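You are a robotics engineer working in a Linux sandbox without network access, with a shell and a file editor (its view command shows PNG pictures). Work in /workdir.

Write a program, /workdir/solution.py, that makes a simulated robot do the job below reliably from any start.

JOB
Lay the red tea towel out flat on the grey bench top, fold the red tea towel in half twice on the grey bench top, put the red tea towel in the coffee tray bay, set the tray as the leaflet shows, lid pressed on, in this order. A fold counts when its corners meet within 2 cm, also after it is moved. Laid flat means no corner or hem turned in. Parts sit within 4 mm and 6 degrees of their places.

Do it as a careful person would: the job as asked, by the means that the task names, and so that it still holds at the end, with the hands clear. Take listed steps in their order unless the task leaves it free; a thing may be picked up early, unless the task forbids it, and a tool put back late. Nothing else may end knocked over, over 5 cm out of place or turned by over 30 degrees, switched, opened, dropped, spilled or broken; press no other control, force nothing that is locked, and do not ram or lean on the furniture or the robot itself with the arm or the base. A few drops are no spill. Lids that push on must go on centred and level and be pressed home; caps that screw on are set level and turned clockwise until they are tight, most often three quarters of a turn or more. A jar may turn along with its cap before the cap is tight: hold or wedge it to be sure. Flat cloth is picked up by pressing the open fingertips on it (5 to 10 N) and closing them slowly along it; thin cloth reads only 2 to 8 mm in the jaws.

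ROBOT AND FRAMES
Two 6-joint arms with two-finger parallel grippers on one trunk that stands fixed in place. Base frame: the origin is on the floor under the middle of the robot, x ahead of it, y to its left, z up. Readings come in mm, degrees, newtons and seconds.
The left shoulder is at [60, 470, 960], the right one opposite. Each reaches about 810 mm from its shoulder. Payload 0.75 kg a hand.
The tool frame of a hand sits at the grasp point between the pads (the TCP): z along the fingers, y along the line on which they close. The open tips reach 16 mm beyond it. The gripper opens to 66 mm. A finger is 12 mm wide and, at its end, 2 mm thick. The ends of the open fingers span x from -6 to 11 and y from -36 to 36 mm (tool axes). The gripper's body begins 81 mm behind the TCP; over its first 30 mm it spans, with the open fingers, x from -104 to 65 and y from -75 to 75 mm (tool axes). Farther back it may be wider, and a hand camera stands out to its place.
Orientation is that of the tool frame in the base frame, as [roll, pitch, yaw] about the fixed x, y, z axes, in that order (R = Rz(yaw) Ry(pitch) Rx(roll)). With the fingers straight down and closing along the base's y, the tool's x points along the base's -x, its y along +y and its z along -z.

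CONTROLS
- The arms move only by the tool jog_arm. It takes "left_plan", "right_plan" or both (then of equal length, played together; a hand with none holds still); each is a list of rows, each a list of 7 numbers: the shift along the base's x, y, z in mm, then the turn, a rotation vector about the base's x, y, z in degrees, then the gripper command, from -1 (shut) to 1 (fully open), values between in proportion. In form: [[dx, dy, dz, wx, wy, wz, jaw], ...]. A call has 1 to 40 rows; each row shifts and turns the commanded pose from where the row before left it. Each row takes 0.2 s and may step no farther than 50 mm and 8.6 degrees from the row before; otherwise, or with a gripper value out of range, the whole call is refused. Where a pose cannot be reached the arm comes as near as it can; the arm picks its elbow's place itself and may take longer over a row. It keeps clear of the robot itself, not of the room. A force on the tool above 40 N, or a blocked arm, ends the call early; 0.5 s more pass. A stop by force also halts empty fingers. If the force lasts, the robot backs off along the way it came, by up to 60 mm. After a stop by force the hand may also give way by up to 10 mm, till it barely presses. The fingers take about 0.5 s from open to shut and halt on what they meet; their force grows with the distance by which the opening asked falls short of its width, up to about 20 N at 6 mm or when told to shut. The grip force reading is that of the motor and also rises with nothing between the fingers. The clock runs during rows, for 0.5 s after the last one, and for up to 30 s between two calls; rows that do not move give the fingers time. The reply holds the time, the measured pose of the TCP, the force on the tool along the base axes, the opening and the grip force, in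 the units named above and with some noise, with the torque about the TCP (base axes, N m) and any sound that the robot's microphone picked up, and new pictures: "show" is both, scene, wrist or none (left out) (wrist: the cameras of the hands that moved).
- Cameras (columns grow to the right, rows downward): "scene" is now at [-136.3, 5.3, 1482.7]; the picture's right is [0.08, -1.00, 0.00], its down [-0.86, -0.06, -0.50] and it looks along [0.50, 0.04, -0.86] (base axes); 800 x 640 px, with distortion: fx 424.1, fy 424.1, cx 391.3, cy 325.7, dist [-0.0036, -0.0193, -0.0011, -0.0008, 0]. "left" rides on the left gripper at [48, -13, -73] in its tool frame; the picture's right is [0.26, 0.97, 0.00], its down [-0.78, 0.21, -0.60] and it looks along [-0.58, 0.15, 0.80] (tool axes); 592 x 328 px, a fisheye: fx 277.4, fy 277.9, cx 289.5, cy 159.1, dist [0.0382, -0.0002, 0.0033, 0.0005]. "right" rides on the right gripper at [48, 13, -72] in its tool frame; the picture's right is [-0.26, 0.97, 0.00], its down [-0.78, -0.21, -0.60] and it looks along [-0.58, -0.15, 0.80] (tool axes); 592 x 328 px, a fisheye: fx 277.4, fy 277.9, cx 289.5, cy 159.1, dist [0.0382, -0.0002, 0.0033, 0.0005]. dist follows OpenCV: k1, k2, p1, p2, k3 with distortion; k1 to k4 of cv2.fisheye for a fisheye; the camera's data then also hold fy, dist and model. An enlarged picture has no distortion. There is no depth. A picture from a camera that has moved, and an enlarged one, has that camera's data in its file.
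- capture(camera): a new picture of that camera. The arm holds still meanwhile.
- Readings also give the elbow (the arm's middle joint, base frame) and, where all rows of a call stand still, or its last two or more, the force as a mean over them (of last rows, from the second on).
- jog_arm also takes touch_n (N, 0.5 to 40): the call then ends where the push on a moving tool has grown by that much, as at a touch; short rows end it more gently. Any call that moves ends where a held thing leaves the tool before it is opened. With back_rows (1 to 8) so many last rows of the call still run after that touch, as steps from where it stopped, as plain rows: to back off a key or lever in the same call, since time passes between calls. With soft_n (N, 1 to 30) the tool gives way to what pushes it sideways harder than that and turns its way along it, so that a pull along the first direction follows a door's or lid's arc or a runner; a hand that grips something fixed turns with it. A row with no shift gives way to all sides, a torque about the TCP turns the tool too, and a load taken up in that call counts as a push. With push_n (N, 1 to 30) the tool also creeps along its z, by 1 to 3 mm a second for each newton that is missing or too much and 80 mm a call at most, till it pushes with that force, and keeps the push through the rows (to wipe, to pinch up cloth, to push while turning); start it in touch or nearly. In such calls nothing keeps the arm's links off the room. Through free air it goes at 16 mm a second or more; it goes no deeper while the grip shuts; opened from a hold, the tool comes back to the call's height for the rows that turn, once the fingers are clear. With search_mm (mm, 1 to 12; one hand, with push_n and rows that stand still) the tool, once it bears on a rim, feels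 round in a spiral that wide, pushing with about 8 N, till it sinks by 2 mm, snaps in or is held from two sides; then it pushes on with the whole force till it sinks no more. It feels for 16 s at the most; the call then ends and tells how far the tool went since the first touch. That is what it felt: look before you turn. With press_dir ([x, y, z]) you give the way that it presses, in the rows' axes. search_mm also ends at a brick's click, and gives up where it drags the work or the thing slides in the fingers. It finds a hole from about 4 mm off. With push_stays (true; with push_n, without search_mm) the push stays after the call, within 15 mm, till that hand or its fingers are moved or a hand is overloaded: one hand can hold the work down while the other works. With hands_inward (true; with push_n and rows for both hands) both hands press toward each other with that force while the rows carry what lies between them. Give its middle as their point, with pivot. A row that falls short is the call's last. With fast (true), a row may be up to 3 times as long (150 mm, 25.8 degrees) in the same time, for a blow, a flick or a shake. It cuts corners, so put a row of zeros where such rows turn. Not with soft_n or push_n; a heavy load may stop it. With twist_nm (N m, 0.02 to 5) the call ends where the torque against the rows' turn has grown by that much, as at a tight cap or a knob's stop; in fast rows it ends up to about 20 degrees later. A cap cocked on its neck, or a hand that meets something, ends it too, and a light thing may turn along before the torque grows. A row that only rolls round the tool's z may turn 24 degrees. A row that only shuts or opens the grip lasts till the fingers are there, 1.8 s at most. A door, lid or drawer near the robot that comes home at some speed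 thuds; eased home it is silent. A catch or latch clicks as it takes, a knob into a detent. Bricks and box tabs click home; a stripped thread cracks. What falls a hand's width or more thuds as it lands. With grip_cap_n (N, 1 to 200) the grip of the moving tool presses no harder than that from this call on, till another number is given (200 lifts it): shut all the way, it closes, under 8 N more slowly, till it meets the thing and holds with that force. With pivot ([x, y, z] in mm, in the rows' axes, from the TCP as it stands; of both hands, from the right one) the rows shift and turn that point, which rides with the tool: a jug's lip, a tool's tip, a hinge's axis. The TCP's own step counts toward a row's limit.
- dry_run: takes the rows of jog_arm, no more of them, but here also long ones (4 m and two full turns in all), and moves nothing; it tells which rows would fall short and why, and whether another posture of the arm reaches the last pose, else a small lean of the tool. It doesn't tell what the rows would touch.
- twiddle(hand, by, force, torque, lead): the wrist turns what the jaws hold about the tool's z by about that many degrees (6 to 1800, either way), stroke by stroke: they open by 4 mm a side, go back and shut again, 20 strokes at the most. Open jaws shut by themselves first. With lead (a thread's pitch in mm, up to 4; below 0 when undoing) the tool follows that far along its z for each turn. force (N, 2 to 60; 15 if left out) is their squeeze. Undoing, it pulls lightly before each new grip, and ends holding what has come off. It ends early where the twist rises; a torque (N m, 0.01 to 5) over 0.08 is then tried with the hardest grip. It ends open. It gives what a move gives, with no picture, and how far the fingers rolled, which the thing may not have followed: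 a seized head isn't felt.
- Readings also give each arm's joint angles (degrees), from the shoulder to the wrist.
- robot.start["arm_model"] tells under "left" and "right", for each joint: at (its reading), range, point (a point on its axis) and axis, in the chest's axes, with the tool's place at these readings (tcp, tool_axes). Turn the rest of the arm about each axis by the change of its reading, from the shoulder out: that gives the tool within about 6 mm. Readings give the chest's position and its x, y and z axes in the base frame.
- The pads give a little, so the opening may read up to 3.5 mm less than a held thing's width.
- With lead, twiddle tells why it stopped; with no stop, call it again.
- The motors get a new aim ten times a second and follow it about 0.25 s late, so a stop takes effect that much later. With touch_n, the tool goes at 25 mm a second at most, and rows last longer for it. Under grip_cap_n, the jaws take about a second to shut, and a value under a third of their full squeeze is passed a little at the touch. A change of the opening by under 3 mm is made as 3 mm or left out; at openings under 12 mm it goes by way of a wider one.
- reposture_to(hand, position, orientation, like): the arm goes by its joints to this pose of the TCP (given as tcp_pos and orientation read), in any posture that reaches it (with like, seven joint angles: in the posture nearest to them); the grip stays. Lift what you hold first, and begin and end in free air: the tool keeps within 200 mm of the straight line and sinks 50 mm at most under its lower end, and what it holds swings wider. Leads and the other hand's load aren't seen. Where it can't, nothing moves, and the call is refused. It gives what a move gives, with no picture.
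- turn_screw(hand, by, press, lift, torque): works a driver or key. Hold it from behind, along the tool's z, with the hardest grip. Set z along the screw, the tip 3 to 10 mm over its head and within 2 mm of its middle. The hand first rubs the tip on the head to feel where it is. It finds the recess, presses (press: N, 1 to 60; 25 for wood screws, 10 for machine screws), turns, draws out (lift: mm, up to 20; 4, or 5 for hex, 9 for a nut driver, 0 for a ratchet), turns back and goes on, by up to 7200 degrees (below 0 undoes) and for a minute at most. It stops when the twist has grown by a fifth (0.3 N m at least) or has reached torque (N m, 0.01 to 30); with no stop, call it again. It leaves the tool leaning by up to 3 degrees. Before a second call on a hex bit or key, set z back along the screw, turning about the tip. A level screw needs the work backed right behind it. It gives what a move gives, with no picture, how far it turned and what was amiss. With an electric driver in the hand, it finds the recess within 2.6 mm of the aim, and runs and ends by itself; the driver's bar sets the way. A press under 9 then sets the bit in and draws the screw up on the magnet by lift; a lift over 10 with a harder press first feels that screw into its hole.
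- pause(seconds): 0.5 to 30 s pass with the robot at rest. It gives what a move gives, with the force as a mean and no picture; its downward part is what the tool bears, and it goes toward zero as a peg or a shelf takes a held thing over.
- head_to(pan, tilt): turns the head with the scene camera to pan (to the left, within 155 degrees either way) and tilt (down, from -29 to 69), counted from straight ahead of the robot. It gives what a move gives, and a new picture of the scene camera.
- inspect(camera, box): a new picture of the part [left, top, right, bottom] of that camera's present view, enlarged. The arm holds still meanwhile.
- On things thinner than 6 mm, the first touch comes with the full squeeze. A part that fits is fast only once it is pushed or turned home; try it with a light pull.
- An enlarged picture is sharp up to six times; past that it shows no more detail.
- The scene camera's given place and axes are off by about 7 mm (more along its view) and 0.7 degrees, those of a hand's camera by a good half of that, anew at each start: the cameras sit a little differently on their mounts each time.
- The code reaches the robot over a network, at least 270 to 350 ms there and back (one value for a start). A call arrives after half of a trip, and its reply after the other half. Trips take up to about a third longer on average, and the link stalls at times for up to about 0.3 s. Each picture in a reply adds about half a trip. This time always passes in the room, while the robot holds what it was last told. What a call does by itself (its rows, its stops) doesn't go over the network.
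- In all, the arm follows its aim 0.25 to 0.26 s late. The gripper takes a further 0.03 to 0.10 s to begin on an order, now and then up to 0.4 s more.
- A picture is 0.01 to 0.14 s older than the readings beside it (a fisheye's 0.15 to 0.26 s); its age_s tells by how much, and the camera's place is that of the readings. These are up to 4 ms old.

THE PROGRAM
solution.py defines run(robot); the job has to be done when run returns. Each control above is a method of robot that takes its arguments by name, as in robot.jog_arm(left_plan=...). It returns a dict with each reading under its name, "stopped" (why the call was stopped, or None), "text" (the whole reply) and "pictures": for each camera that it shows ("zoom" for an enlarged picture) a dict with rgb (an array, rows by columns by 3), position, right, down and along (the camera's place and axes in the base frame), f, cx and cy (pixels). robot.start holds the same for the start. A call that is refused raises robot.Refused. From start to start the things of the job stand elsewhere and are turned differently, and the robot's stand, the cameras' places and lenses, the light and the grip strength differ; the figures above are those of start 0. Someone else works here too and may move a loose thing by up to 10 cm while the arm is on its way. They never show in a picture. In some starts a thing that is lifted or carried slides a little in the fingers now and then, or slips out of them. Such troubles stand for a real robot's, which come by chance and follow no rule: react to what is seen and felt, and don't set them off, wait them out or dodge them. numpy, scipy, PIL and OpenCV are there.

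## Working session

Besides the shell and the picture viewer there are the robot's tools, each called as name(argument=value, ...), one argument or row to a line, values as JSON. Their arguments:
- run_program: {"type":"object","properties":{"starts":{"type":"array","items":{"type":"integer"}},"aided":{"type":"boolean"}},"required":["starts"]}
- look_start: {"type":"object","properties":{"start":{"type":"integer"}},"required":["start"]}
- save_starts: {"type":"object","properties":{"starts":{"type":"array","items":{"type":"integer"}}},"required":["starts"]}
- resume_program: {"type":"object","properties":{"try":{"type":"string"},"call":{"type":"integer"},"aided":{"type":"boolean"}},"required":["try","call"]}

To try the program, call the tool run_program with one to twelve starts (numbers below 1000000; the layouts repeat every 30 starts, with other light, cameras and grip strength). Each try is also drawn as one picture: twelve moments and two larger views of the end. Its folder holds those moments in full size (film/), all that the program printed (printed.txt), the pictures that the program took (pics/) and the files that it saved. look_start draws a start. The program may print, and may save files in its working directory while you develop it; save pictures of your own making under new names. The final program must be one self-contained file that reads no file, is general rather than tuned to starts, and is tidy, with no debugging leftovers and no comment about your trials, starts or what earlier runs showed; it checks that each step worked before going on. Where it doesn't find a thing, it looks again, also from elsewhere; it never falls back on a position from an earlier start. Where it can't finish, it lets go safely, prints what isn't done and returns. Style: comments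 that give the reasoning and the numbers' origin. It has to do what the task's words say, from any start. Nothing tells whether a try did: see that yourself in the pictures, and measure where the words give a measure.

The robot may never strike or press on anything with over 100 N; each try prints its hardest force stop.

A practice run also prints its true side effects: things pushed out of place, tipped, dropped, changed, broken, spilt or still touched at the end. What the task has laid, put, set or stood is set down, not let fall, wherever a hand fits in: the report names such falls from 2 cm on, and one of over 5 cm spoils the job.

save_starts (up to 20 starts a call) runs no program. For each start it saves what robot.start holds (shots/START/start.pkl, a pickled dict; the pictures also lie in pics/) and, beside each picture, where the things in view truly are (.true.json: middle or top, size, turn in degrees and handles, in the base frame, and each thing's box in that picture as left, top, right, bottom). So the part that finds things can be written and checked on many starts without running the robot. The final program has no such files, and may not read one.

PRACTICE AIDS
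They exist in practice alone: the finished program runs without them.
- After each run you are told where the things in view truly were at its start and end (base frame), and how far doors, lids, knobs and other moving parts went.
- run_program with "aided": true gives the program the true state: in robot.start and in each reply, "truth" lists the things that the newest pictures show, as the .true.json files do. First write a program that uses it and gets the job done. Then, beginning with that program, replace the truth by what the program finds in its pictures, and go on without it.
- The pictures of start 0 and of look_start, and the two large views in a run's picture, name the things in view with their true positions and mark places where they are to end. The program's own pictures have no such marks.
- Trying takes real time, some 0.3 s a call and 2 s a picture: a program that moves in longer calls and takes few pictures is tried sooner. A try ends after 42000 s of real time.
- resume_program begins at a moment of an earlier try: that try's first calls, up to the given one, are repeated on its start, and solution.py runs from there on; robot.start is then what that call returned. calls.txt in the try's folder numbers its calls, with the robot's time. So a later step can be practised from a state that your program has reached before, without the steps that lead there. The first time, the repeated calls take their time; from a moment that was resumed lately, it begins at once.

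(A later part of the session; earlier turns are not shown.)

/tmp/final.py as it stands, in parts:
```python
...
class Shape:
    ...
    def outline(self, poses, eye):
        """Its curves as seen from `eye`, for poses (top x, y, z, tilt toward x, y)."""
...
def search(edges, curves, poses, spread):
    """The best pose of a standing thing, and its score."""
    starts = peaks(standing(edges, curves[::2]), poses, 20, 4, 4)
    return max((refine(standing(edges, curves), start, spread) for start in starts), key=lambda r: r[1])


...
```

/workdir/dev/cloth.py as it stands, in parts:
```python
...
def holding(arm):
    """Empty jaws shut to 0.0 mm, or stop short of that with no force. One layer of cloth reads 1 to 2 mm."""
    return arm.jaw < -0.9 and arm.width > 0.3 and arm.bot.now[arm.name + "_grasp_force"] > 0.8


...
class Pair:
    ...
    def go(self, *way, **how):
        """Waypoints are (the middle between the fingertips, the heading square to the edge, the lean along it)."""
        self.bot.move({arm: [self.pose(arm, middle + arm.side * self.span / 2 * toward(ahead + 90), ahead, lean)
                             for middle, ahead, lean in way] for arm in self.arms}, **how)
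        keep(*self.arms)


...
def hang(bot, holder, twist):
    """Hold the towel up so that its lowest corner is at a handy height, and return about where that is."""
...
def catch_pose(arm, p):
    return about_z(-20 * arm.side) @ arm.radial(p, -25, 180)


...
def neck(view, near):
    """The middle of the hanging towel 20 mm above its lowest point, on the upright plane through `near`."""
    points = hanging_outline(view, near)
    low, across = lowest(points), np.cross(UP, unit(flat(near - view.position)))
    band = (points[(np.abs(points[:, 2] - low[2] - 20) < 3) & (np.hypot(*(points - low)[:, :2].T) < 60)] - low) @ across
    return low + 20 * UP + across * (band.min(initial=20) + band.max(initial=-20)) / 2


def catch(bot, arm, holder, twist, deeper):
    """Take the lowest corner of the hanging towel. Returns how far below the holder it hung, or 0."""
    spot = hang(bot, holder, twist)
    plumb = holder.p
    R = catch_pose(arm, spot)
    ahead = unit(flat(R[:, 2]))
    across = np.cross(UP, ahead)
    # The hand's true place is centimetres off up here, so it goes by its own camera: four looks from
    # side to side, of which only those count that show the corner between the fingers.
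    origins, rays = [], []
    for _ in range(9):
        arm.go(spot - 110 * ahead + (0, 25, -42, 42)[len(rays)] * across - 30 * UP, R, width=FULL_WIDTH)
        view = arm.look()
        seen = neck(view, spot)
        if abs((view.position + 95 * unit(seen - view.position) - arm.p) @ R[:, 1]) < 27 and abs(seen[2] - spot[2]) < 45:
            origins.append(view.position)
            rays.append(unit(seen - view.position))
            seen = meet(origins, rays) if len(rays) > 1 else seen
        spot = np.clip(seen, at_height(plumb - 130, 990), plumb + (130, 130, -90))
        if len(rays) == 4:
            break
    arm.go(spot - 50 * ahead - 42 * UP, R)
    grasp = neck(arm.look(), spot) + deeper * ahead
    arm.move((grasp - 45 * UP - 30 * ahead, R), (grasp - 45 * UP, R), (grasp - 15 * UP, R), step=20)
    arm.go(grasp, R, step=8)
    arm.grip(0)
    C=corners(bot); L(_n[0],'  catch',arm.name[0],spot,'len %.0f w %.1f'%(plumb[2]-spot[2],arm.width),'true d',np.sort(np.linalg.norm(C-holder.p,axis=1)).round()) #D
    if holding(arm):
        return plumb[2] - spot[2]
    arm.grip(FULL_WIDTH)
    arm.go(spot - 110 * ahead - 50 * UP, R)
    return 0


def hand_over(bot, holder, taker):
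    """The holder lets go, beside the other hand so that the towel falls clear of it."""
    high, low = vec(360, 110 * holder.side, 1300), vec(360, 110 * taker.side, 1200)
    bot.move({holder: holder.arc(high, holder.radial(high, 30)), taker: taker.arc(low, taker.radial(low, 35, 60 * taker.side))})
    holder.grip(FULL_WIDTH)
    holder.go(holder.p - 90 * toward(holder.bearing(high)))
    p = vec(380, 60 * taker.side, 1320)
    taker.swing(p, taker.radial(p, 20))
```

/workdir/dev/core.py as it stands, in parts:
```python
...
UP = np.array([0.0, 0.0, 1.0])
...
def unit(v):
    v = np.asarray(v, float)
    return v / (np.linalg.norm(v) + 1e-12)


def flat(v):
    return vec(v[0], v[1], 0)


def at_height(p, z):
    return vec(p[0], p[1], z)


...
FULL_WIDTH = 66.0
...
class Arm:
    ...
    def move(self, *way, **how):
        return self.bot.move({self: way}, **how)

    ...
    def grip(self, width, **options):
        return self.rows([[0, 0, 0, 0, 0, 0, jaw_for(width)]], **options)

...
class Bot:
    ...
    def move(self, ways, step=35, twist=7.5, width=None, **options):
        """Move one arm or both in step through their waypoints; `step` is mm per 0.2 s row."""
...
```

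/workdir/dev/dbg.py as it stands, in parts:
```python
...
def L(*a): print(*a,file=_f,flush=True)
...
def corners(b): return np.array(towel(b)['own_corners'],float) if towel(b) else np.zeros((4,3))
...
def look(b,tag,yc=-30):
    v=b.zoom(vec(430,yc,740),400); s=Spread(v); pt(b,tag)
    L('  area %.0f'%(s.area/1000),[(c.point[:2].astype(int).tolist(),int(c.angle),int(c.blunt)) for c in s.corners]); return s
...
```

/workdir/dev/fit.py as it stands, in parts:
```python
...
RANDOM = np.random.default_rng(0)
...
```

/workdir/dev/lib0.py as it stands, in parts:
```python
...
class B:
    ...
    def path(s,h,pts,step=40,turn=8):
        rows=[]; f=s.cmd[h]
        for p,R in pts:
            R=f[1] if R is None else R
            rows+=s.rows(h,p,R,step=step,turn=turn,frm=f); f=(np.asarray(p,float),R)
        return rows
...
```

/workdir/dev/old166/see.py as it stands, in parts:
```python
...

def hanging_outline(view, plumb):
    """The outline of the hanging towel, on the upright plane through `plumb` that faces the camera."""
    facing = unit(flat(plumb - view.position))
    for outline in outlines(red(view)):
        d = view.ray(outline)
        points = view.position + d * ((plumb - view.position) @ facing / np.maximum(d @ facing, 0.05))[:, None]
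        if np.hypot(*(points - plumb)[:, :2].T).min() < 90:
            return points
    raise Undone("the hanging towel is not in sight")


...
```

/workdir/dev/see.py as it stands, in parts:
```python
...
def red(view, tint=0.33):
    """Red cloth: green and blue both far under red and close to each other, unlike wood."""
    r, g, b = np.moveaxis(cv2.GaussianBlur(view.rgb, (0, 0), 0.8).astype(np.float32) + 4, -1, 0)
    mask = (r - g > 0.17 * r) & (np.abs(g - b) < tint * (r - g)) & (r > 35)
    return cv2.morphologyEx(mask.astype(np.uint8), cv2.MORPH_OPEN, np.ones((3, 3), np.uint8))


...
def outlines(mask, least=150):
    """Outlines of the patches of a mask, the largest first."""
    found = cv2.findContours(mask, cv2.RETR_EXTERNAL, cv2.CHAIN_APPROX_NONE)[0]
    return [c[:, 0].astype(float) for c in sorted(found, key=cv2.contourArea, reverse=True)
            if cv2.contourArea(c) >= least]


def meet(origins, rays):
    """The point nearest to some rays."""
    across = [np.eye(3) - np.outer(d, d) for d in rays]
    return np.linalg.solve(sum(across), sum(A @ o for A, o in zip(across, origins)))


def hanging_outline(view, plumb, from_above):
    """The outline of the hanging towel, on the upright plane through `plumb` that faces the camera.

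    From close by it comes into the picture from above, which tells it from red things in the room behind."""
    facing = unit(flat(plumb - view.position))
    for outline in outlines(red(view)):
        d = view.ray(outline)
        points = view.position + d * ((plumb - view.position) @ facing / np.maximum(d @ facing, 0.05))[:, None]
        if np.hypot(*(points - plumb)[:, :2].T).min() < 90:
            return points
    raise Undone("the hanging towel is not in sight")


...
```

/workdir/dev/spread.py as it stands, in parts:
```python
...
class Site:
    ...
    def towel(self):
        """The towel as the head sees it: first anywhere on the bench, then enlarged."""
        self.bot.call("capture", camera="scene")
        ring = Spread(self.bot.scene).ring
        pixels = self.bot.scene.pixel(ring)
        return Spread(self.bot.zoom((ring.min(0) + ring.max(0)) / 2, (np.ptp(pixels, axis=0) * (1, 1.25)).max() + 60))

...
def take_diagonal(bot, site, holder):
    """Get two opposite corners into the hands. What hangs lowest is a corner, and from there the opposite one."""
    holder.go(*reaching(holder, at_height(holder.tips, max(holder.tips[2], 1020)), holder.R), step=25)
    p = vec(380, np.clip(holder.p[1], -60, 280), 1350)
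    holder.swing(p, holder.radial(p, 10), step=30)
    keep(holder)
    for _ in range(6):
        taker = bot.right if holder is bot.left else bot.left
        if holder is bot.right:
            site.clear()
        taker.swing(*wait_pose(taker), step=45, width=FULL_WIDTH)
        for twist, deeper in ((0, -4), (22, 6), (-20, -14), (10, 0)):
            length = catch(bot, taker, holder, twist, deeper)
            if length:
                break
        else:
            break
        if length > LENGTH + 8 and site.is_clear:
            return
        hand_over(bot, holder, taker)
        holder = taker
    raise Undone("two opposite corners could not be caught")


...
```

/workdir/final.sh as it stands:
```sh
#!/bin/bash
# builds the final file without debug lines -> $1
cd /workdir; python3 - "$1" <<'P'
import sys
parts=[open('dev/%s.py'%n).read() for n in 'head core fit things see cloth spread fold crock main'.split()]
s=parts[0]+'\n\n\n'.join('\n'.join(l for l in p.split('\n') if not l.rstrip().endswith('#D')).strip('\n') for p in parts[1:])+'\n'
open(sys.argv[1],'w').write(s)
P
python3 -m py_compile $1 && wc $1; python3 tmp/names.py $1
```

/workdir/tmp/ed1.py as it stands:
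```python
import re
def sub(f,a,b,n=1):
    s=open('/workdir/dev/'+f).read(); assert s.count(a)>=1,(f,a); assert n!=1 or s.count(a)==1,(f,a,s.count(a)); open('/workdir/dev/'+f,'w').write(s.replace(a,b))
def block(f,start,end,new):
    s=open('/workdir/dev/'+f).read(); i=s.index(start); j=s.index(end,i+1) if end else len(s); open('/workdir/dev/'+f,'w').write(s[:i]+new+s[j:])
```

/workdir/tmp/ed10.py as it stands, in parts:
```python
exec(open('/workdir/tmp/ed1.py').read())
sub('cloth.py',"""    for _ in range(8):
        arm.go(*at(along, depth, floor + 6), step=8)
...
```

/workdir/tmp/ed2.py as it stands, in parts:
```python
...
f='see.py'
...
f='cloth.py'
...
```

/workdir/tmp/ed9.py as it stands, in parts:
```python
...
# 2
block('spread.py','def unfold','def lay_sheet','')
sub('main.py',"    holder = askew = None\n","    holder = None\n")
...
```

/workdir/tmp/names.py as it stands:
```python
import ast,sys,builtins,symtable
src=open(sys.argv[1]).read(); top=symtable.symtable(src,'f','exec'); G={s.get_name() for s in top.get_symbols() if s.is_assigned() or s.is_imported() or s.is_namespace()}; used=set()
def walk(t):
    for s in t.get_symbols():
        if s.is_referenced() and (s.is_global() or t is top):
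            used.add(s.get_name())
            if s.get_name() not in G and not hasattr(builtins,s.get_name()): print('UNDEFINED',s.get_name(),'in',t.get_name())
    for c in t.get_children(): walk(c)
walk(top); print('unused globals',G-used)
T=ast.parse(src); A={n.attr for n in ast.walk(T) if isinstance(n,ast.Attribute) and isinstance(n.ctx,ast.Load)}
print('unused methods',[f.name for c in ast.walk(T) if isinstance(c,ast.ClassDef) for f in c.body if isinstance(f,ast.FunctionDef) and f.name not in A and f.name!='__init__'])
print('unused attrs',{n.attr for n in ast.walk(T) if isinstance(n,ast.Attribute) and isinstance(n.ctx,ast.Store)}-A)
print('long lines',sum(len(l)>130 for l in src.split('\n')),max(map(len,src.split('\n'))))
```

```bash
cd /workdir && cat > tmp/ed11.py <<'E'
exec(open('/workdir/tmp/ed1.py').read())
sub('see.py',"def hanging_outline(view, plumb, from_above):","def hanging_outline(view, plumb):")
sub('see.py',"From close by it comes into the picture from above,","It comes into a hand's picture from above,")
sub('see.py',"        if np.hypot(*(points - plumb)[:, :2].T).min() < 90:\n","        if np.hypot(*(points - plumb)[:, :2].T).min() < 90 and (outline[:, 1].min() < 3 or not view.fisheye):\n")
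block('cloth.py',"def catch(bot","def hand_over",'''def catch(bot, arm, holder, twist, deeper):
    """Take the lowest corner of the hanging towel. Returns how far below the holder it hung, or 0."""
    spot = hang(bot, holder, twist)
    plumb = holder.p
    R = catch_pose(arm, spot)
    ahead = unit(flat(R[:, 2]))
    across = np.cross(UP, ahead)
    # The hand's true place is centimetres off up here, so it goes by its own camera: four looks from
    # side to side, of which only those count that show the corner between the fingers.
    origins, rays = [], []
    for _ in range(9):
        arm.go(spot - 110 * ahead + (0, 25, -42, 42)[len(rays)] * across - 30 * UP, R, width=FULL_WIDTH)
        view = arm.look()
        seen = neck(view, spot)
        if abs((view.position + 95 * unit(seen - view.position) - arm.p) @ R[:, 1]) < 27 and abs(seen[2] - spot[2]) < 45:
            origins.append(view.position)
            rays.append(unit(seen - view.position))
            seen = meet(origins, rays) if len(rays) > 1 else seen
        spot = np.clip(np.clip(seen, spot - 55, spot + 55), at_height(plumb - 130, 990), plumb + (130, 130, -90))
        if len(rays) == 4:
            break
    arm.go(spot - 50 * ahead - 42 * UP, R)
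    grasp = neck(arm.look(), spot) + deeper * ahead
    arm.move((grasp - 45 * UP - 30 * ahead, R), (grasp - 45 * UP, R), (grasp - 15 * UP, R), step=20)
    arm.go(grasp, R, step=8)
    arm.grip(0)
    C=corners(bot); L(_n[0],'  catch',arm.name[0],spot,'len %.0f w %.1f'%(plumb[2]-spot[2],arm.width),'true d',np.sort(np.linalg.norm(C-holder.p,axis=1)).round()) #D
    if holding(arm):
        return plumb[2] - spot[2]
    arm.grip(FULL_WIDTH)
    arm.go(spot - 110 * ahead - 50 * UP, R)
    return 0


''')
sub('spread.py',"catch(bot, taker, holder, twist, deeper)","catch(bot, taker, holder, twist + RANDOM.uniform(-8, 8), deeper)")
E
python3 tmp/ed11.py; cat tmp/lc.py; cat dev/dbg.py; sed -n 1,60p runs/167_start15/log.txt | cut -c1-140 | head -5; ls runs/167_start15/ ; sed -n 345,368p runs/167_start15/calls.txt
```

```text
# lc.py cols RUNsS:call,call ... the picture taken by that call number (or the last one before it)
exec(open('/workdir/tmp/v.py').read())
import re
ims=[]; cols=int(sys.argv[1]); w=min(1500//cols,600)
for a in sys.argv[2:]:
    d,ps=a.split(':'); D=glob.glob('/workdir/runs/'+(d.replace('s','_start') if 's' in d else d+'_*'))[0]
    F=sorted(glob.glob(D+'/pics/*.png'),key=lambda f:int(f.split('/')[-1].split('_')[0])); F=[f for f in F if not f.split('/')[-1].startswith('000')]
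    C=[int(l.split()[0].strip(':.')) for l in open(D+'/calls.txt') if re.search('capture|inspect|head_to',l)]
    C=C[-len(F):]
    for p in ps.split(','):
        k=max(i for i,c in enumerate(C) if c<=int(p)); f=F[k]; im=cv2.imread(f)
        if im.shape[1]==592: im=im[:,90:500]
        im=cv2.resize(im,(w,int(w*.8)),interpolation=cv2.INTER_AREA)
        im=(255*(im/255.)**.8).astype(np.uint8); cv2.putText(im,'%s c%d %s'%(d,C[k],f.split('/')[-1][:-4]),(3,14),0,.45,(0,255,255),1); ims.append(im)
tile(ims,cols,w)
import pickle
np.set_printoptions(precision=1,suppress=True,linewidth=170)
_f=open('log.txt','w'); _n=[0]
def L(*a): print(*a,file=_f,flush=True)
_call=Bot.call
class Cut(Exception): pass
def _c(self,control,**k):
    if self.now['clock']>P.get('T',1e9): raise Cut()
    r=_call(self,control,**k); _n[0]+=1
    if r.get('stopped'): L('   STOP',_n[0],r['stopped'][:100])
    for l in r['text'].split('\n'):
        if 'sound' in l or 'short' in l: L('   ',_n[0],l[:140])
    for a in ('left','right'):
        q=self.now[a+'_joint angles']; bad=q[5]<0 or abs(q[4])>170
        if bad!=_flip.get(a,False): L('   FLIP',_n[0],a,q); _flip[a]=bad
    return r
_flip={}; P={}; _t=[]
Bot.call=_c
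def st(a,tag=''): L(_n[0],tag,a.bot.now['clock'],a.name[0],'p',a.p,'F',a.force,'w',a.width,a.bot.now[a.name+'_grasp_force'])
def towel(b):
    t=[x for x in b.now.get('truth',[]) if x['name']=='red tea towel']
    return t[0] if t else None
def pt(b,tag=''):
    t=towel(b); L(_n[0],tag,'t=%.0f'%b.now['clock'],t and ' '.join('%d,%d,%d'%(c[0],c[1],c[2]-740) for c in t['own_corners'])+' top %d open %.2f'%(t['top_z']-740,t['lies_open']))
def corners(b): return np.array(towel(b)['own_corners'],float) if towel(b) else np.zeros((4,3))
def near(b,p):
    C=corners(b); return flat(C[np.argmin(np.hypot(*(C-p)[:,:2].T))])
def thing(b,n): return [x for x in b.now['truth'] if x['name']==n][0]
def look(b,tag,yc=-30):
    v=b.zoom(vec(430,yc,740),400); s=Spread(v); pt(b,tag)
    L('  area %.0f'%(s.area/1000),[(c.point[:2].astype(int).tolist(),int(c.angle),int(c.blunt)) for c in s.corners]); return s
_k=[0]
def dbg(im): _k[0]+=1; cv2.imwrite('dbg%03d.png'%_k[0],im)
def show(v,item,curves=None):
    im=v.rgb[...,::-1].copy()
    for c,col in ((curves,(255,0,255)),(item.shape.outline(item.pose[None],v.position),(0,255,0))):
        if c is not None:
            for p in v.pixel(c).reshape(-1,2):
                if abs(p).max()<2000: cv2.circle(im,tuple(int(x) for x in p*16),12,col,-1,cv2.LINE_AA,4)
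    _k[0]+=1; cv2.imwrite('dbg%03d_%03d.jpg'%(_k[0],_n[0]),im)
def tr(b,item,goal):
    if 'truth' not in b.now: return
    T=[x for x in b.now['truth'] if x['name'] in('espresso cup','sugar pot','milk flask','sugar pot lid') and (x['name']=='sugar pot lid')==(item.kind=='lid')]; t=[x for x in b.now['truth'] if x['name']=='coffee tray']
    if not T or not t: return
    c=(item.top+item.foot)/2; x=min(T,key=lambda x:dist(x['centre'],c)); rings=placed(RINGS,[*t[0]['centre'][:2],t[0]['yaw']+90]); ring=min(rings,key=lambda r:dist(r,goal.top))
    tt=vec(*x['centre'])-at_height(ring,(goal.top+goal.foot)[2]/2); L('      true',tt,x['foot_top_z'] if item.kind=='lid' and 'foot_top_z' in x else '','tilt',x['tilt'],'%.0f'%item.tilt,'ERR',c-(goal.top+goal.foot)/2-tt)
def drawn(v,curves):
    im=v.rgb[...,::-1].copy()
    for p in np.nan_to_num(v.pixel(curves).reshape(-1,2)):
        if abs(p).max()<2000: cv2.circle(im,tuple(int(x) for x in p*16),12,(255,0,255),-1,cv2.LINE_AA,4)
    return im
def pf(b,tag='',*_):
    if 'truth' not in b.now: return
    if not towel(b) or tag in('held','down'): b.call('capture',camera='scene')
    t=towel(b)
    if not t: return
    C=corners(b); D=np.linalg.norm(C[:,None]-C,axis=2); o=np.sort(D[np.triu_indices(4,1)])
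    y=[x for x in b.now['truth'] if x['name']=='coffee tray bay']; K=np.array(t['corners'])[:,:2]
    L(_n[0],tag,'t=%.0f'%b.now['clock'],' '.join('%d,%d,%d'%(c[0],c[1],c[2]-740) for c in C),'top %d open %.2f'%(t['top_z']-740,t['lies_open']),'GAP',*(o[[0,1,5]].round() if o[5]<100 else o[:2].round()),*(['bay',K.min(0)-y[0]['top'][:2],K.max(0)-y[0]['top'][:2]] if y and tag[:3]=='BAY' else []))
SITES={265.4:([440.4,52.2,.4],[659.6,-27.5,-.1],218,290,87,[422.7,589.3,-6.4],-4),361.8:([489.2,-104.4,-.5],[711,-187.1,-1.7],268,293,0,[482.7,426,-2.9],-4.7),
882.6:([413.8,-43.5,-.6],[632.9,-121.3,-2],236,290,0,[412.9,515,-.3],11.6),408.8:([460,7.6,.7],[699.3,-87.2,-.3],237,290,43,[451.4,569.9,-1.8],4.7),
247.8:([397.1,-154.1,.3],[623.6,-242.8,-1.2],222,284,-21,[425.7,380.8,5.8],2.2),266.9:([447.5,-96.9,-.2],[675.8,-194.1,-2.1],225,290,0,[448.7,450.3,-1.2],10)}
def resumed(b):
    b.call('head_to',pan=8,tilt=47); t=np.array(thing(b,'coffee tray')['centre'][:2])
    home,leaflet,edge,near,middle,tray,e=min(SITES.values(),key=lambda s:dist(s[5],t))
    s=Site.__new__(Site); s.bot=b; s.home,s.leaflet,s.tray=vec(*home),vec(*leaflet),vec(*tray); s.edge,s.near,s.middle,s.aside=edge,near,middle,home[1]+545
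    b.scene_error[2]=e; return s
def crease(view,end,h,width,half):
    u=toward(h); M=sample(view,votes(view),grid(at_height(end-half*u,BENCH+2),u,toward(h+90),60,int(width/2))); n=M.shape[1]
    return np.array([half+60-int(np.argmin(M[:,k].sum(1).cumsum())) for k in (slice(n-45,n-15),slice(15,45))])
def held(a,hem):
    a.look()
    if not towel(a.bot): return
    C=corners(a.bot); C=C[np.linalg.norm(C-a.tips,axis=1)<70]; s=np.sign(a.R[:,1]@hem.inward)
    L('     HOLD',a.name[0],'a%d d%d'%(hem.along,hem.depth),'w %.1f f %.0f'%(a.width,a.bot.now[a.name+'_grasp_force']),*['(%.0f %.0f %.0f)'%tuple((c-a.tips)@a.R*(1,s,-1)) for c in C])
def uv(b,h,tag=''):
    if not towel(b): return
    C=corners(b); z=C[:,2]-740; C=(C-C[np.argmin(z+1e-3*np.arange(4))])@about_z(h); D=np.linalg.norm(C[:,None]-C,axis=2)
    L(_n[0],tag,'UV',*['(%.0f %.0f %.0f)'%(c[0],c[1],k) for c,k in zip(C,z)],'top %d MAX %.0f'%(towel(b)['top_z']-740,D.max()))
def snap(b,tag,p,size=133):
    v=b.zoom(at_height(p,742),size); _k[0]+=1
    pickle.dump((v.__dict__,corners(b),p),open('snap%03d_%s.pkl'%(_k[0],tag),'wb')); return v
_rng=np.random.default_rng()
def draw(hems):
    if not P.get('scan') or not all(getattr(h,'near',0) for h in hems.values()): return 6,6
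    for h in hems.values():
        h.along,h.depth,h.bias,h.sweep=[float(_rng.choice(c)) for c in ((22,33,44),(17,21,25),(-1.5,-.5,.5),(0,1))]; h.along+=h.extra
    return float(_rng.choice((5,10))),int(_rng.choice((2,6)))
def bites(b):
    C=corners(b)
    for a in (b.left,b.right):
        D=C[np.argsort(-a.side*C[:,1])[:2]]; D=D[np.argsort(D[:,2])]; L('   BITE',a.name[0],'%.0f'%(295-(a.tips[2]-D[0,2])),*['%.0f'%x for x in (D[1]-a.tips)*(1,a.side,1)],'%.0f'%np.linalg.norm(D[1]-D[0]))
def checked(b,v,c,u,w,ends):
    C=corners(b); C=C[np.argsort(np.linalg.norm(C-c,axis=1))]; C=C[:2] if dist(C[2],c)>300 else C; _k[0]+=1
    L(_n[0],'   CHECK %.0f true %.0f (%.0f %.0f z%.0f)'%(np.hypot(*np.max(ends,0)),np.linalg.norm(C[:,None]-C,axis=2).max(),np.ptp(C@u),np.ptp(C@w),np.ptp(C[:,2])),*['%d,%d'%e for e in ends])
    pickle.dump((v.__dict__,C,c,u,w),open('check%03d.pkl'%_n[0],'wb'))
scene [452.3 -98.7  -0.2  -5. ] 0.75
leaflet 0.52
site [452.3 -98.7  -0.2] [ 679.7 -189.4    0.5] 0.5 edge 230 aside 545 near 297 middle 0
   STOP 12 stopped in row 15 (left hand): the torque grew by the amount asked; the commanded pose is now the me
     l shift [0. 0.] level 1.4 z 744
calls.txt
check249.pkl
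check250.pkl
check312.pkl
check835.pkl
check836.pkl
film
film.png
log.txt
pics
printed.txt
solution.py
345 687.7 s jog_arm
346 688.0 s capture
347 689.4 s jog_arm
348 689.8 s capture
349 691.0 s jog_arm
350 691.3 s capture
351 692.5 s jog_arm
352 692.8 s capture
353 694.0 s jog_arm
354 694.4 s capture
355 695.6 s jog_arm
356 696.0 s capture
357 697.2 s jog_arm
358 697.5 s capture
359 698.8 s jog_arm
360 699.1 s capture
361 700.3 s jog_arm
362 700.7 s capture
363 701.9 s jog_arm
364 702.9 s jog_arm
365 704.4 s jog_arm
366 705.8 s jog_arm
367 706.9 s jog_arm
368 709.3 s jog_arm
```

```bash
cd /workdir && ./final.sh tmp/f.py; cat > tmp/ct.py <<'E'
import sys,glob,re,json
sys.path.insert(0,'/workdir/tmp')
from f import *
tot=0
for D in sorted(glob.glob('/workdir/runs/167_*')):
    F=sorted(glob.glob(D+'/pics/*.png'),key=lambda f:int(f.split('/')[-1].split('_')[0])); F=[f for f in F if not f.split('/')[-1].startswith('000')]
    C=[int(l.split()[0].strip(':.')) for l in open(D+'/calls.txt') if re.search('capture|inspect|head_to',l)]; C=C[-len(F):]
    for l in open(D+'/log.txt'):
        if ' catch ' not in l: continue
        n=int(l.split()[0]); k=max(i for i,c in enumerate(C) if c<=n); o=[]
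        while 'left' in F[k] or 'right' in F[k]:
            class V: rgb=cv2.imread(F[k])[...,::-1].copy()
            O=outlines(red(V)); o.append(''.join('T' if x[:,1].min()<3 else 'b' if x[:,1].max()>324 else '-' for x in O) or '0'); k-=1; tot+=1
        if any(x[0]!='T' for x in o): print(D[-7:],n,o[::-1],l.split('len')[1][:12])
print(tot)
E
python3 tmp/ct.py
```

```text
  2108  13903 102639 tmp/f.py
unused globals {'ring', 'run'}
unused methods []
unused attrs set()
long lines 15 158
start15 365 ['-T', '-', '-', '-', '-', '-', '-', '-', '-', '-']  492 w 0.0 t
start15 395 ['-T', '-', '-', '-', '-', '-', '-', '-', '-', '-']  490 w 0.0 t
start15 425 ['-T', '-', '-', '-', '-', '-', '-', '-', '-', '-']  490 w 0.0 t
start15 455 ['-', '-', '-', '-', '-', '-', '-', '-', '-', '-']  489 w 0.0 t
start15 491 ['-', '-', '-', '-', '-', '-', '-', '-', '-', '-']  492 w 0.0 t
start15 521 ['-T', '-', '-', '-', '-', '-', '-', '-', '-', '-']  493 w 0.0 t
start16 559 ['T-', '-T', '-', '-', '-', '-', '-', '-', '-', '-']  486 w 0.0 t
_start2 701 ['TT--', 'T--', 'T--', 'TT-', '--', 'T--', 'TT--']  459 w 0.0 t
_start3 335 ['-T-', '--', '--', '--', '--']  423 w 0.0 t
_start5 551 ['T--', 'T-', 'T--', 'T--', 'T--', '--', 'T--', 'T--']  418 w 1.8 t
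_start7 163 ['-T-', '--', '--', '--', '--']  489 w 0.0 t
810
```

```bash
cd /workdir && cat > tmp/ed12.py <<'E'
exec(open('/workdir/tmp/ed1.py').read())
sub('cloth.py',"""        seen = neck(view, spot)
""","""        try:
            seen = neck(view, spot)
        except Undone:      # it ends above the picture
            seen = at_height(plumb, spot[2] + 50)
""")
E
python3 tmp/ed12.py; cat dev/crock.py; cat tmp/k.py
```

```text
# ---------------------------------------------------------------------------
# Setting the tray
# ---------------------------------------------------------------------------

# How far below its top the fingertips reach on each shape, its width there, and the opening that clears it.
GRIPS = {CUP: (25, 53, 66), POT: (25, 50, 66), FLASK: (23, 38, 60), LID: (12, 18, 40)}
TRAY_VIEW = -18, 50     # the head's pan and tilt that take in tray, board and leaflet


def hand_balls(width):
    """Balls (x, y, z, radius) in tool axes that cover the fingers, the body, the camera and its housing."""
    fingers = [(4, side * (width / 2 + out), z, r) for side in (-1, 1)
               for out, z, r in ((1, 12, 4), (3, -4, 7), (7, -25, 11), (14, -50, 16))]
    return vec(*fingers, (0, 50, -100, 26), (0, -50, -100, 26), (52, 13, -78, 18), (-85, 0, -115, 32), (-45, 0, -110, 28))


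def clearance(arm, p, R, width, items, leaflet):
    """The least gap between the hand and the crockery, the leaflet, or the robot's own platform and turntable."""
    balls = hand_balls(width)
    centres = p + balls[:, :3] @ R.T
    sheet = (centres - at_height(leaflet, BENCH)) @ about_z(leaflet[2])
    gaps = [np.maximum(centres[:, 0] - PLATFORM[0], centres[:, 2] - PLATFORM[1]),
            np.hypot(*(centres - arm.shoulder)[:, :2].T) - 125,
            np.maximum(sheet @ np.cross(LEAFLET_SLOPE, vec(0, 1, 0)), abs(sheet[:, 1]) - 210)]
    for item in items:
        above = (centres - item.top) @ item.axis
        aside = np.linalg.norm(np.cross(centres - item.top, item.axis), axis=1) - item.shape.radius
        gaps.append(np.where(above > 0, np.hypot(above, aside.clip(0)), aside))
    return float((np.min(gaps, 0) - balls[:, 3]).min())


def grip_pose(item, side, lean):
    """The fingers on either side of a thing's top, leaning toward the camera's side so that it looks straight in."""
    R = turn(np.cross(UP, item.axis), item.tilt) @ leaning(down(side), toward(side), lean)
    half = GRIPS[item.shape][0] / 2
    return item.top - half * item.axis - R @ (TIPS - vec(0, 0, half)), R


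def plan_grip(arm, item, goal, others, leaflet):
    """One lean for both taking and setting down, and the camera's side for each, leaving the most room."""
    def choices(thing, lean, width):
        for off in (-100, -80, -60, -40, -20, 20, 40, 60, 80, 100):
            side = arm.bearing(thing.top) + off
            p, R = grip_pose(thing, side, lean)
            if all(arm.reaches(p + shift, R) for shift in (25 * toward(side - off), 70 * UP)):
                yield min(clearance(arm, p, R, width, others, leaflet), 9) - 0.01 * abs(off), side, off
    _, width, opening = GRIPS[item.shape]
    plans = [(take + put - 0.05 * abs(lean - 20) - (a * b < 0), lean, first, second)
             for lean in range(0, 41, 5) for puts in [list(choices(goal, lean, width + 9))]
             for take, first, a in choices(item, lean, opening) for put, second, b in puts]
    L('   plan',np.array(max(plans)) if plans else None) #D
    return max(plans)[1:] if plans else None


def take(arm, item, side, lean):
    """Grip a piece of crockery. Returns it in tool axes, or None if it was not there or not caught."""
    _, width, opening = GRIPS[item.shape]
    p, R = grip_pose(item, side, lean)
    high = 65 * item.axis + 10 * toward(side)
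    arm.move(*travel(arm, p + high, R, 900), width=FULL_WIDTH, step=45)
    arm.calibrate()
    edges = Edges(arm.look())
    poses = item.pose + lattice(range(-39, 40, 3), range(-39, 40, 3), (-10, 0, 10), [0], [0])
    first = max((Item(item.kind, pose).fitted(edges, [2, 2, 4, 3, 3], 1) for pose in peaks(item.shape.score(edges), poses, 5, 4, 2)),
                key=lambda found: found.score)
    L('   first %.2f'%first.score,first.pose-item.pose,arm.camera_error); show(edges.view,first) #D
    if first.score < 0.25 or dist(first.top, item.top) > 35:
        return None
    # The hand's true lean is some degrees off its reading, so the thing seems to drift as the hand comes down.
    # Two looks measure that drift and tell where it will end.
    p, before = p + first.top - item.top, arm.p
    low = 27 if item.shape is LID else 33
    arm.settle(p + low * item.axis, R, within=2.5, step=12, width=opening)
    edges = Edges(arm.look())
    second = first.fitted(edges, [2.5, 2.5, 2.5, 3, 3], 3)
    L('   second %.2f'%second.score,second.pose-first.pose); show(edges.view,second) #D
    if second.score < 0.25:
        return None
    drift = np.clip(flat(second.top - first.top) / ((before - arm.p) @ item.axis), -0.1, 0.1)
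    p = p + second.top - first.top + low * drift
    arm.settle(p + (low - 5) * item.axis, R, within=1.5, tries=2, step=8)
    if arm.go(p, R, step=6, touch_n=12)["stopped"] and arm.p[2] > p[2] + 6:
        arm.go(arm.p + 50 * UP, step=12)
        return None
    L('   at grip',arm.p-p) #D
    arm.grip(width + 4)
    arm.grip(0)
    st(arm,'gripped') #D
    if abs(arm.width - width) > 6:
        arm.grip(opening)
        arm.go(arm.p + 50 * UP, step=12)
        return None
    return [(item.top - grip_pose(item, side, lean)[0]) @ R, item.axis @ R]


class Sight:
    """Where a hand truly is among the things that the scene camera has mapped."""

    def __init__(self, arm):
        self.arm, self.offset, self.twist = arm, np.zeros(3), np.eye(3)
        self.sure = False

    p = property(lambda self: self.arm.p + self.offset)
    R = property(lambda self: self.twist @ self.arm.R)

    def _true(self, view):
        view = copy.copy(view)
        view.position, view.axes = self.p + self.twist @ (view.position - self.arm.p), self.twist @ view.axes
        return view

    def look(self, curves, centre):
        """Take a picture, match mapped curves to it, and return it with the camera's true pose."""
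        taken = self.arm.look()
        edges = Edges(self._true(taken))
        doubt = vec(2, 2, 2, 0.6, 0.6, 0.6) if self.sure else vec(10, 10, 7, 2.5, 2.5, 2.5)

        def score(errors, blur):
            spin = Rotation.from_rotvec(errors[:, 3:], degrees=True).as_matrix()
            moved = (curves - centre) @ spin.swapaxes(1, 2)[:, None] + centre + errors[:, None, None, :3]
            return edges.support(moved, blur) - 0.003 * ((errors / doubt) ** 2).sum(1)
        best = max((refine(score, np.zeros(6), doubt * reach, 8 * reach if not self.sure else 2) for reach in (0.25, 0.5, 1, 1, 1.5)[:2 if self.sure else 5]),
                   key=lambda r: r[1])
        for _ in range(5):
            best = max(best, refine(score, best[0], np.minimum(doubt, (2, 2, 5, 2, 2, 0.7)), 2), key=lambda r: r[1])
        error, merit = best
        back = Rotation.from_rotvec(-error[3:], degrees=True).as_matrix()
        self.offset, self.twist = centre + back @ (self.p - centre - error[:3]) - self.arm.p, back @ self.twist
        self.sure, edges.view = merit > 0.19, self._true(taken)
        L('   sight %.2f'%merit,self.offset,rotation_vector(self.twist)) #D
        return edges

    def go(self, p, R, **how):
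        self.arm.settle(p - self.offset, self.twist.T @ R, **how)


def lower(sight, foot, seat, entry):
    """Let a held piece down until it bears, and return how high its foot then is above the seat.

    Shoulder and elbow stick whenever they reverse, so they only ever go on down; the wrist steers."""
    arm, idle = sight.arm, 0.0
    for _ in range(30):
        error = seat - sight.p - sight.R @ foot
        height, before = -error[2], arm.p[2]
        aside = 0.8 * flat(error) * (height > entry - 3)
        drop = 0 if height < entry + 7 and np.linalg.norm(aside) > 1 else 4
        lever = arm.R @ (foot + vec(0, 0, HAND))
        spin = np.cross(lever, aside) / (lever @ lever)
        arm.rows([[*(np.cross(spin, HAND * arm.R[:, 2]) - drop * UP), *np.degrees(spin), arm.jaw]] + still(arm, 1))
        sunk = before - arm.p[2]
        idle = 0 if sunk > 3 or height > entry + 5 else max(0, idle + drop - sunk)
        _t.append('%.0f:%.1f'%(height,np.linalg.norm(error[:2]))) #D
        if idle > (5 if height < 3.5 else 9 if height > entry - 2 else 14) or arm.force[2] > 18:
            break
    arm.slack[1], arm.strain[1] = 1, np.degrees(idle / dist(arm.p, arm.shoulder))
    return (sight.p + sight.R @ foot - seat)[2]


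def put(bot, sight, held, goal, side, lean, tray, others):
    """Carry the held piece over its place, line it up by both cameras, and lower it in. False if it was lost."""
    arm, shape = sight.arm, goal.shape
    width = GRIPS[shape][1]
    p, R = grip_pose(goal, side, lean)
    over = p[2] + max([TRAY_RIM] + [other.top[2] for other in others]) + 16 - goal.foot[2]
    arm.move(*travel(arm, at_height(p, over), R, over), step=22, twist=6)
    inside = [other for other in others if min(dist(ring, other.foot) for ring in placed(RINGS, tray)) < 10]
    free = [edges for ring, edges in zip(RINGS, RING_EDGES) if all(dist(placed(ring, tray), other.foot) > 30 for other in inside)]
    curves = np.concatenate([placed(np.concatenate([TRAY_WALLS, TRAY_FOOT, *free]), tray)]
                            + [other.shape.outline(other.pose[None], sight.p + 80 * UP)[0] for other in inside])
    entry = 7 if shape is LID else RING_TOP - TRAY_FLOOR
    top, axis = held
    for attempt in range(7):
        if arm.width < width - 8:
            L('LOST') #D
            return False
        edges = sight.look(curves, goal.foot)
        item = goal.moved(sight.p + sight.R @ top, sight.R @ axis)
        g=item.pose #D
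        item = max((item.fitted(edges, reach * vec(2.5, 2.5, 2.5, 3, 3)) for reach in (1, 2.5)), key=lambda one: one.score)
        show(edges.view,item,curves); h=item #D
        if attempt:
            aside = item.fitted(Edges(bot.zoom(item.top - 20 * UP, 110)), [1.2, 1.2, 1.2, 2, 2], 3)
            item = Item(item.kind, (item.pose + aside.pose) / 2)
            L('   hand %.2f scene %.2f'%(h.score,aside.score),h.pose-g,aside.pose-h.pose); tr(bot,item,goal) #D
        top, axis = (item.top - sight.p) @ sight.R, item.axis @ sight.R
        R = turn(np.cross(item.axis, UP), item.tilt) @ sight.R
        p = goal.top - R @ top
        if not attempt:
            sight.go(at_height(p, sight.p[2]), R, tries=1, step=12)
        if not attempt or item.tilt > 1.5 or dist(item.foot, goal.foot) > 4:
            sight.go(p + (entry + 16) * UP, R, within=3, tries=2, step=12)
        if attempt:
            height = lower(sight, top - shape.height * axis, goal.foot + 2.2 * (attempt > 2) * toward(90 * attempt), entry)
            L(_n[0],'  down %.1f'%height,' '.join(_t)); _t.clear(); #D
            if height < (5.5 if shape is LID else 5):
                break
            arm.move((arm.p + 28 * UP, None), (arm.p + 18 * UP, None), step=8)
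            sight.sure = attempt % 2 == 1 or shape is LID
    arm.grip(width + 10)
    arm.go(arm.p + (30 if shape is LID else 60) * UP, step=12)
    return True


def press_lid(sight, goal):
    """Press the knob with the shut fingertips: 25 N seat any lid, and the joints' friction takes about 7 more."""
    arm, R = sight.arm, sight.R
    arm.grip(0)
    tip = min((vec(x, 0, TIP) for x in (0, 8)), key=lambda tip: (R @ tip)[2])
    sight.go(goal.top - R @ tip + 14 * UP, R, within=3, tries=2, step=8)
    lower(sight, tip, goal.top, 2)
    L('   touch',' '.join(_t),arm.force); _t.clear() #D
    for _ in range(12):
        if not arm.load(-5 * UP + 0.8 * flat(goal.top - sight.p - sight.R @ tip)) or arm.force[2] > 33.5:
            break
    L('   press',sight.p+sight.R@tip-goal.top,arm.force) #D
    arm.move((arm.p, None), (arm.p + 50 * UP, None), step=12)


def stand_clear(arm):
    p = vec(300, 700 * arm.side, 1040)
    arm.move(*travel(arm, p, down(arm.bearing(p) + 90 * np.sign(wrap(heading(arm.R[:, 0]) - arm.bearing(arm.p)))), 930), step=48, twist=8.4)


def find_tray(bot, near):
    """The tray's pose, or None. An empty tray scores about 0.7, and chance edges 0.2."""
    edges = Edges(bot.zoom(at_height(near, RING_TOP), 290))
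    tray, merit = search(edges, TRAY_EDGES, near + lattice(range(-112, 113, 7), range(-112, 113, 7), range(-12, 13, 3)), [4, 4, 1.5])
    L('   tray %.2f'%merit,tray) #D
    return tray if merit > 0.3 else None


def calibrate_scene(bot, tray):
    """Put the scene camera right along its view, where its error is largest, by the tray's known size."""
    if tray is None:
        return None
    edges = Edges(bot.zoom(at_height(tray, RING_TOP), 260))
    ray = unit(at_height(tray, RING_TOP) - edges.view.position)

    def score(poses, blur):
        return edges.support(placed(TRAY_EDGES, poses[:, :3]) - poses[:, 3, None, None, None] * ray, blur)
    pose, merit = max((refine(score, [*tray, 0], [5, 5, 1, 12]) for _ in range(3)), key=lambda r: r[1])
    L('scene',pose,'%.2f'%merit) #D
    if merit < 0.4:
        return None
    bot.scene_error[:3] += pose[3] * ray @ edges.view.axes
    return pose[:3]


def place_of(kind, ring, tray):
    """A piece as it is to stand in a ring; the lid's plug goes 7.8 mm into the pot."""
    height = SHAPES[kind].height + (POT.height - 7.8) * (kind == "lid")
    return Item(kind, [*placed(RINGS[ring] + height * UP, tray), 0, 0])


def sweep(arm, tray, kind):
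    """Look for a piece from above with the hand's camera, for when others hide it from the head."""
    found = []
    for spot in tray[:2] + vec((-90, -290), (110, -290), (110, -420), (-90, -420), (0, -110)):
        side = arm.bearing(spot) + 60
        R = leaning(down(side), toward(side), 36)
        arm.move(*travel(arm, at_height(spot, 900) - 48 * R[:, 0] + 72 * R[:, 2], R, 900), width=FULL_WIDTH, step=45)
        found += [item for item in survey(arm.look(), spot, (150, 150), [kind]) if item.score > 0.35]
    return found


def move_piece(bot, sight, item, goal, others, tray, leaflet):
    """Move one piece to its place. Tells whether the hand got hold of it."""
    plan = plan_grip(sight.arm, item, goal, others, leaflet)
    held = plan and take(sight.arm, item, plan[1], plan[0])
    if held and put(bot, sight, held, goal, plan[2], plan[0], tray, others) and goal.shape is LID:
        press_lid(sight, goal)
    stand_clear(sight.arm)
    return bool(held)


def seen_near(bot, guess):
    """The piece that the head sees close to where one is expected, or None."""
    edges = Edges(bot.zoom(guess.top - 20 * UP, 110))
    found = guess.fitted(edges, [3, 3, 1.5, 4, 4], 4)
    L('   seen %.2f'%found.score,found.pose-guess.pose); show(edges.view,found) #D
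    return found if found.score > 0.3 and looks_like(guess.kind, edges.view, found.top) else None


def sits(item, goal):
    """Within the job's 4 mm and 6 degrees, less what the picture may be off."""
    return item is not None and dist(item.top, goal.top) < 3.6 and item.tilt < 5


def apart(items, spots, by):
    return [item for item in items if all(dist(item.top, spot) > by for spot in spots)]


def set_piece(bot, site, sight, step, before):
    """Carry out one step of the leaflet, (kind, ring), until the head sees the piece in its place."""
    kind, item, vain = step[0], None, []
    for attempt in range(7):
        goal, done = place_of(*step, site.tray), [place_of(*earlier, site.tray) for earlier in before]
        middle, taken = site.tray[:2] + (20, -250), [piece.top for piece in done]
        loose = apart(survey(bot.zoom(at_height(middle, 780), 300), middle, (290, 250), SHAPES), taken, 20)
        L(_n[0],kind,'===== t=%d'%bot.clock,' '.join('%s%.2f'%(i.kind[:2],i.score) for i in loose)) #D
        if item is None:
            item = min((one for one in apart(loose, vain, 20) if one.kind == kind),
                       key=lambda one: dist(one.top, goal.top) + 1000 * (one.score < 0.35), default=None)
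            item = item and (seen_near(bot, item) or item)
        if item is None:
            item = max(apart(sweep(sight.arm, site.tray, kind), taken + vain, 30), key=lambda one: one.score, default=None)
            L('   SWEEP',item and (item.score,item.pose)) #D
        if item is None:
            vain = []
            stand_clear(sight.arm)
            continue
        sight.sure = kind == "lid" and attempt == 0     # the hand was there a moment ago with the pot
        others = [other for other in apart(loose, [item.top], 25) if other.score > 0.35] + done
        if not move_piece(bot, sight, item, goal, others, site.tray, site.leaflet):
            vain.append(item.top)
            L('   VAIN') #D
        site.tray = look_for(bot, "the tray", *TRAY_VIEW, lambda: find_tray(bot, site.tray))
        goal = place_of(*step, site.tray)
        item = seen_near(bot, goal)
        item and tr(bot,item,goal) #D
        if sits(item, goal):
            return
    raise Undone("the " + kind + " is not in its place")


def set_tray(bot, site):
    """The leaflet's steps fill the rings from the far end, with the lid straight after the pot."""
    stand_clear(bot.right)
    site.tray = look_for(bot, "the tray", *TRAY_VIEW, lambda: calibrate_scene(bot, find_tray(bot, site.tray)))
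    kinds = look_for(bot, "the leaflet's plan", *TRAY_VIEW, site.read_plan)
    steps = [(kind, ring) for ring, kind in enumerate(kinds)]
    steps.insert(kinds.index("sugar pot") + 1, ("lid", kinds.index("sugar pot")))
    sight = Sight(bot.right)
    for count, step in enumerate(steps):
        set_piece(bot, site, sight, step, steps[:count])
    L('ALL DONE',bot.clock) #D
    [seen_near(bot,place_of(*s,site.tray)) for s in steps] #D
exec(open('/workdir/tmp/mock.py').read())
seq=iter([(15,40),(18,33),(20,26)]*50); _of=on_finger
def on_finger(a): _of(a); return next(seq)
def holds_two(a): return True
def find_tray(b,near): return near
for x,y in ((445,50),(495,-150)):
    m,b,s=make(x,y); sheet=s.towel(); print(flaws(sheet)); m.rect=(vec(365+147,s.middle,0),0,295,392)
    _fc=far_corners
    def far_corners(bot,hems,g,h,w):
        m.rect=(flat(g)-100*toward(h),h,200,w); return _fc(bot,hems,g,h,w)
    first_fold(b,s,sheet); print('t',m.t); m.rect=(vec(420,s.middle,0),90,396,149); st=Piece(s.towel(),90); print(st.gap(b,(1,-1),392))
    pair=unfold(b,st,20); m.rect=(vec(s.near+147,s.middle,0),0,295,392); lay_flat(b,s,pair)
    n,h=strip_place(b,s); m.rect=(n+196*toward(h),h,396,149); pk=second_fold(b,s,slew(b,s,st)); far_corners=_fc; print(pk.gap(b,[1],196))
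    g=vec(min(x+70,505),s.tray[1]-305,0); m.rect=(g+65*toward(-58)-43*toward(32),-58,200,155); tow_in(b,s,shove(b,s,pk))
    m.rect=(placed(BAY,s.tray),0,197,150); print(centre_in_bay(b,s).gap(b,[1],196,752)); one_hand(b); release(b)
```

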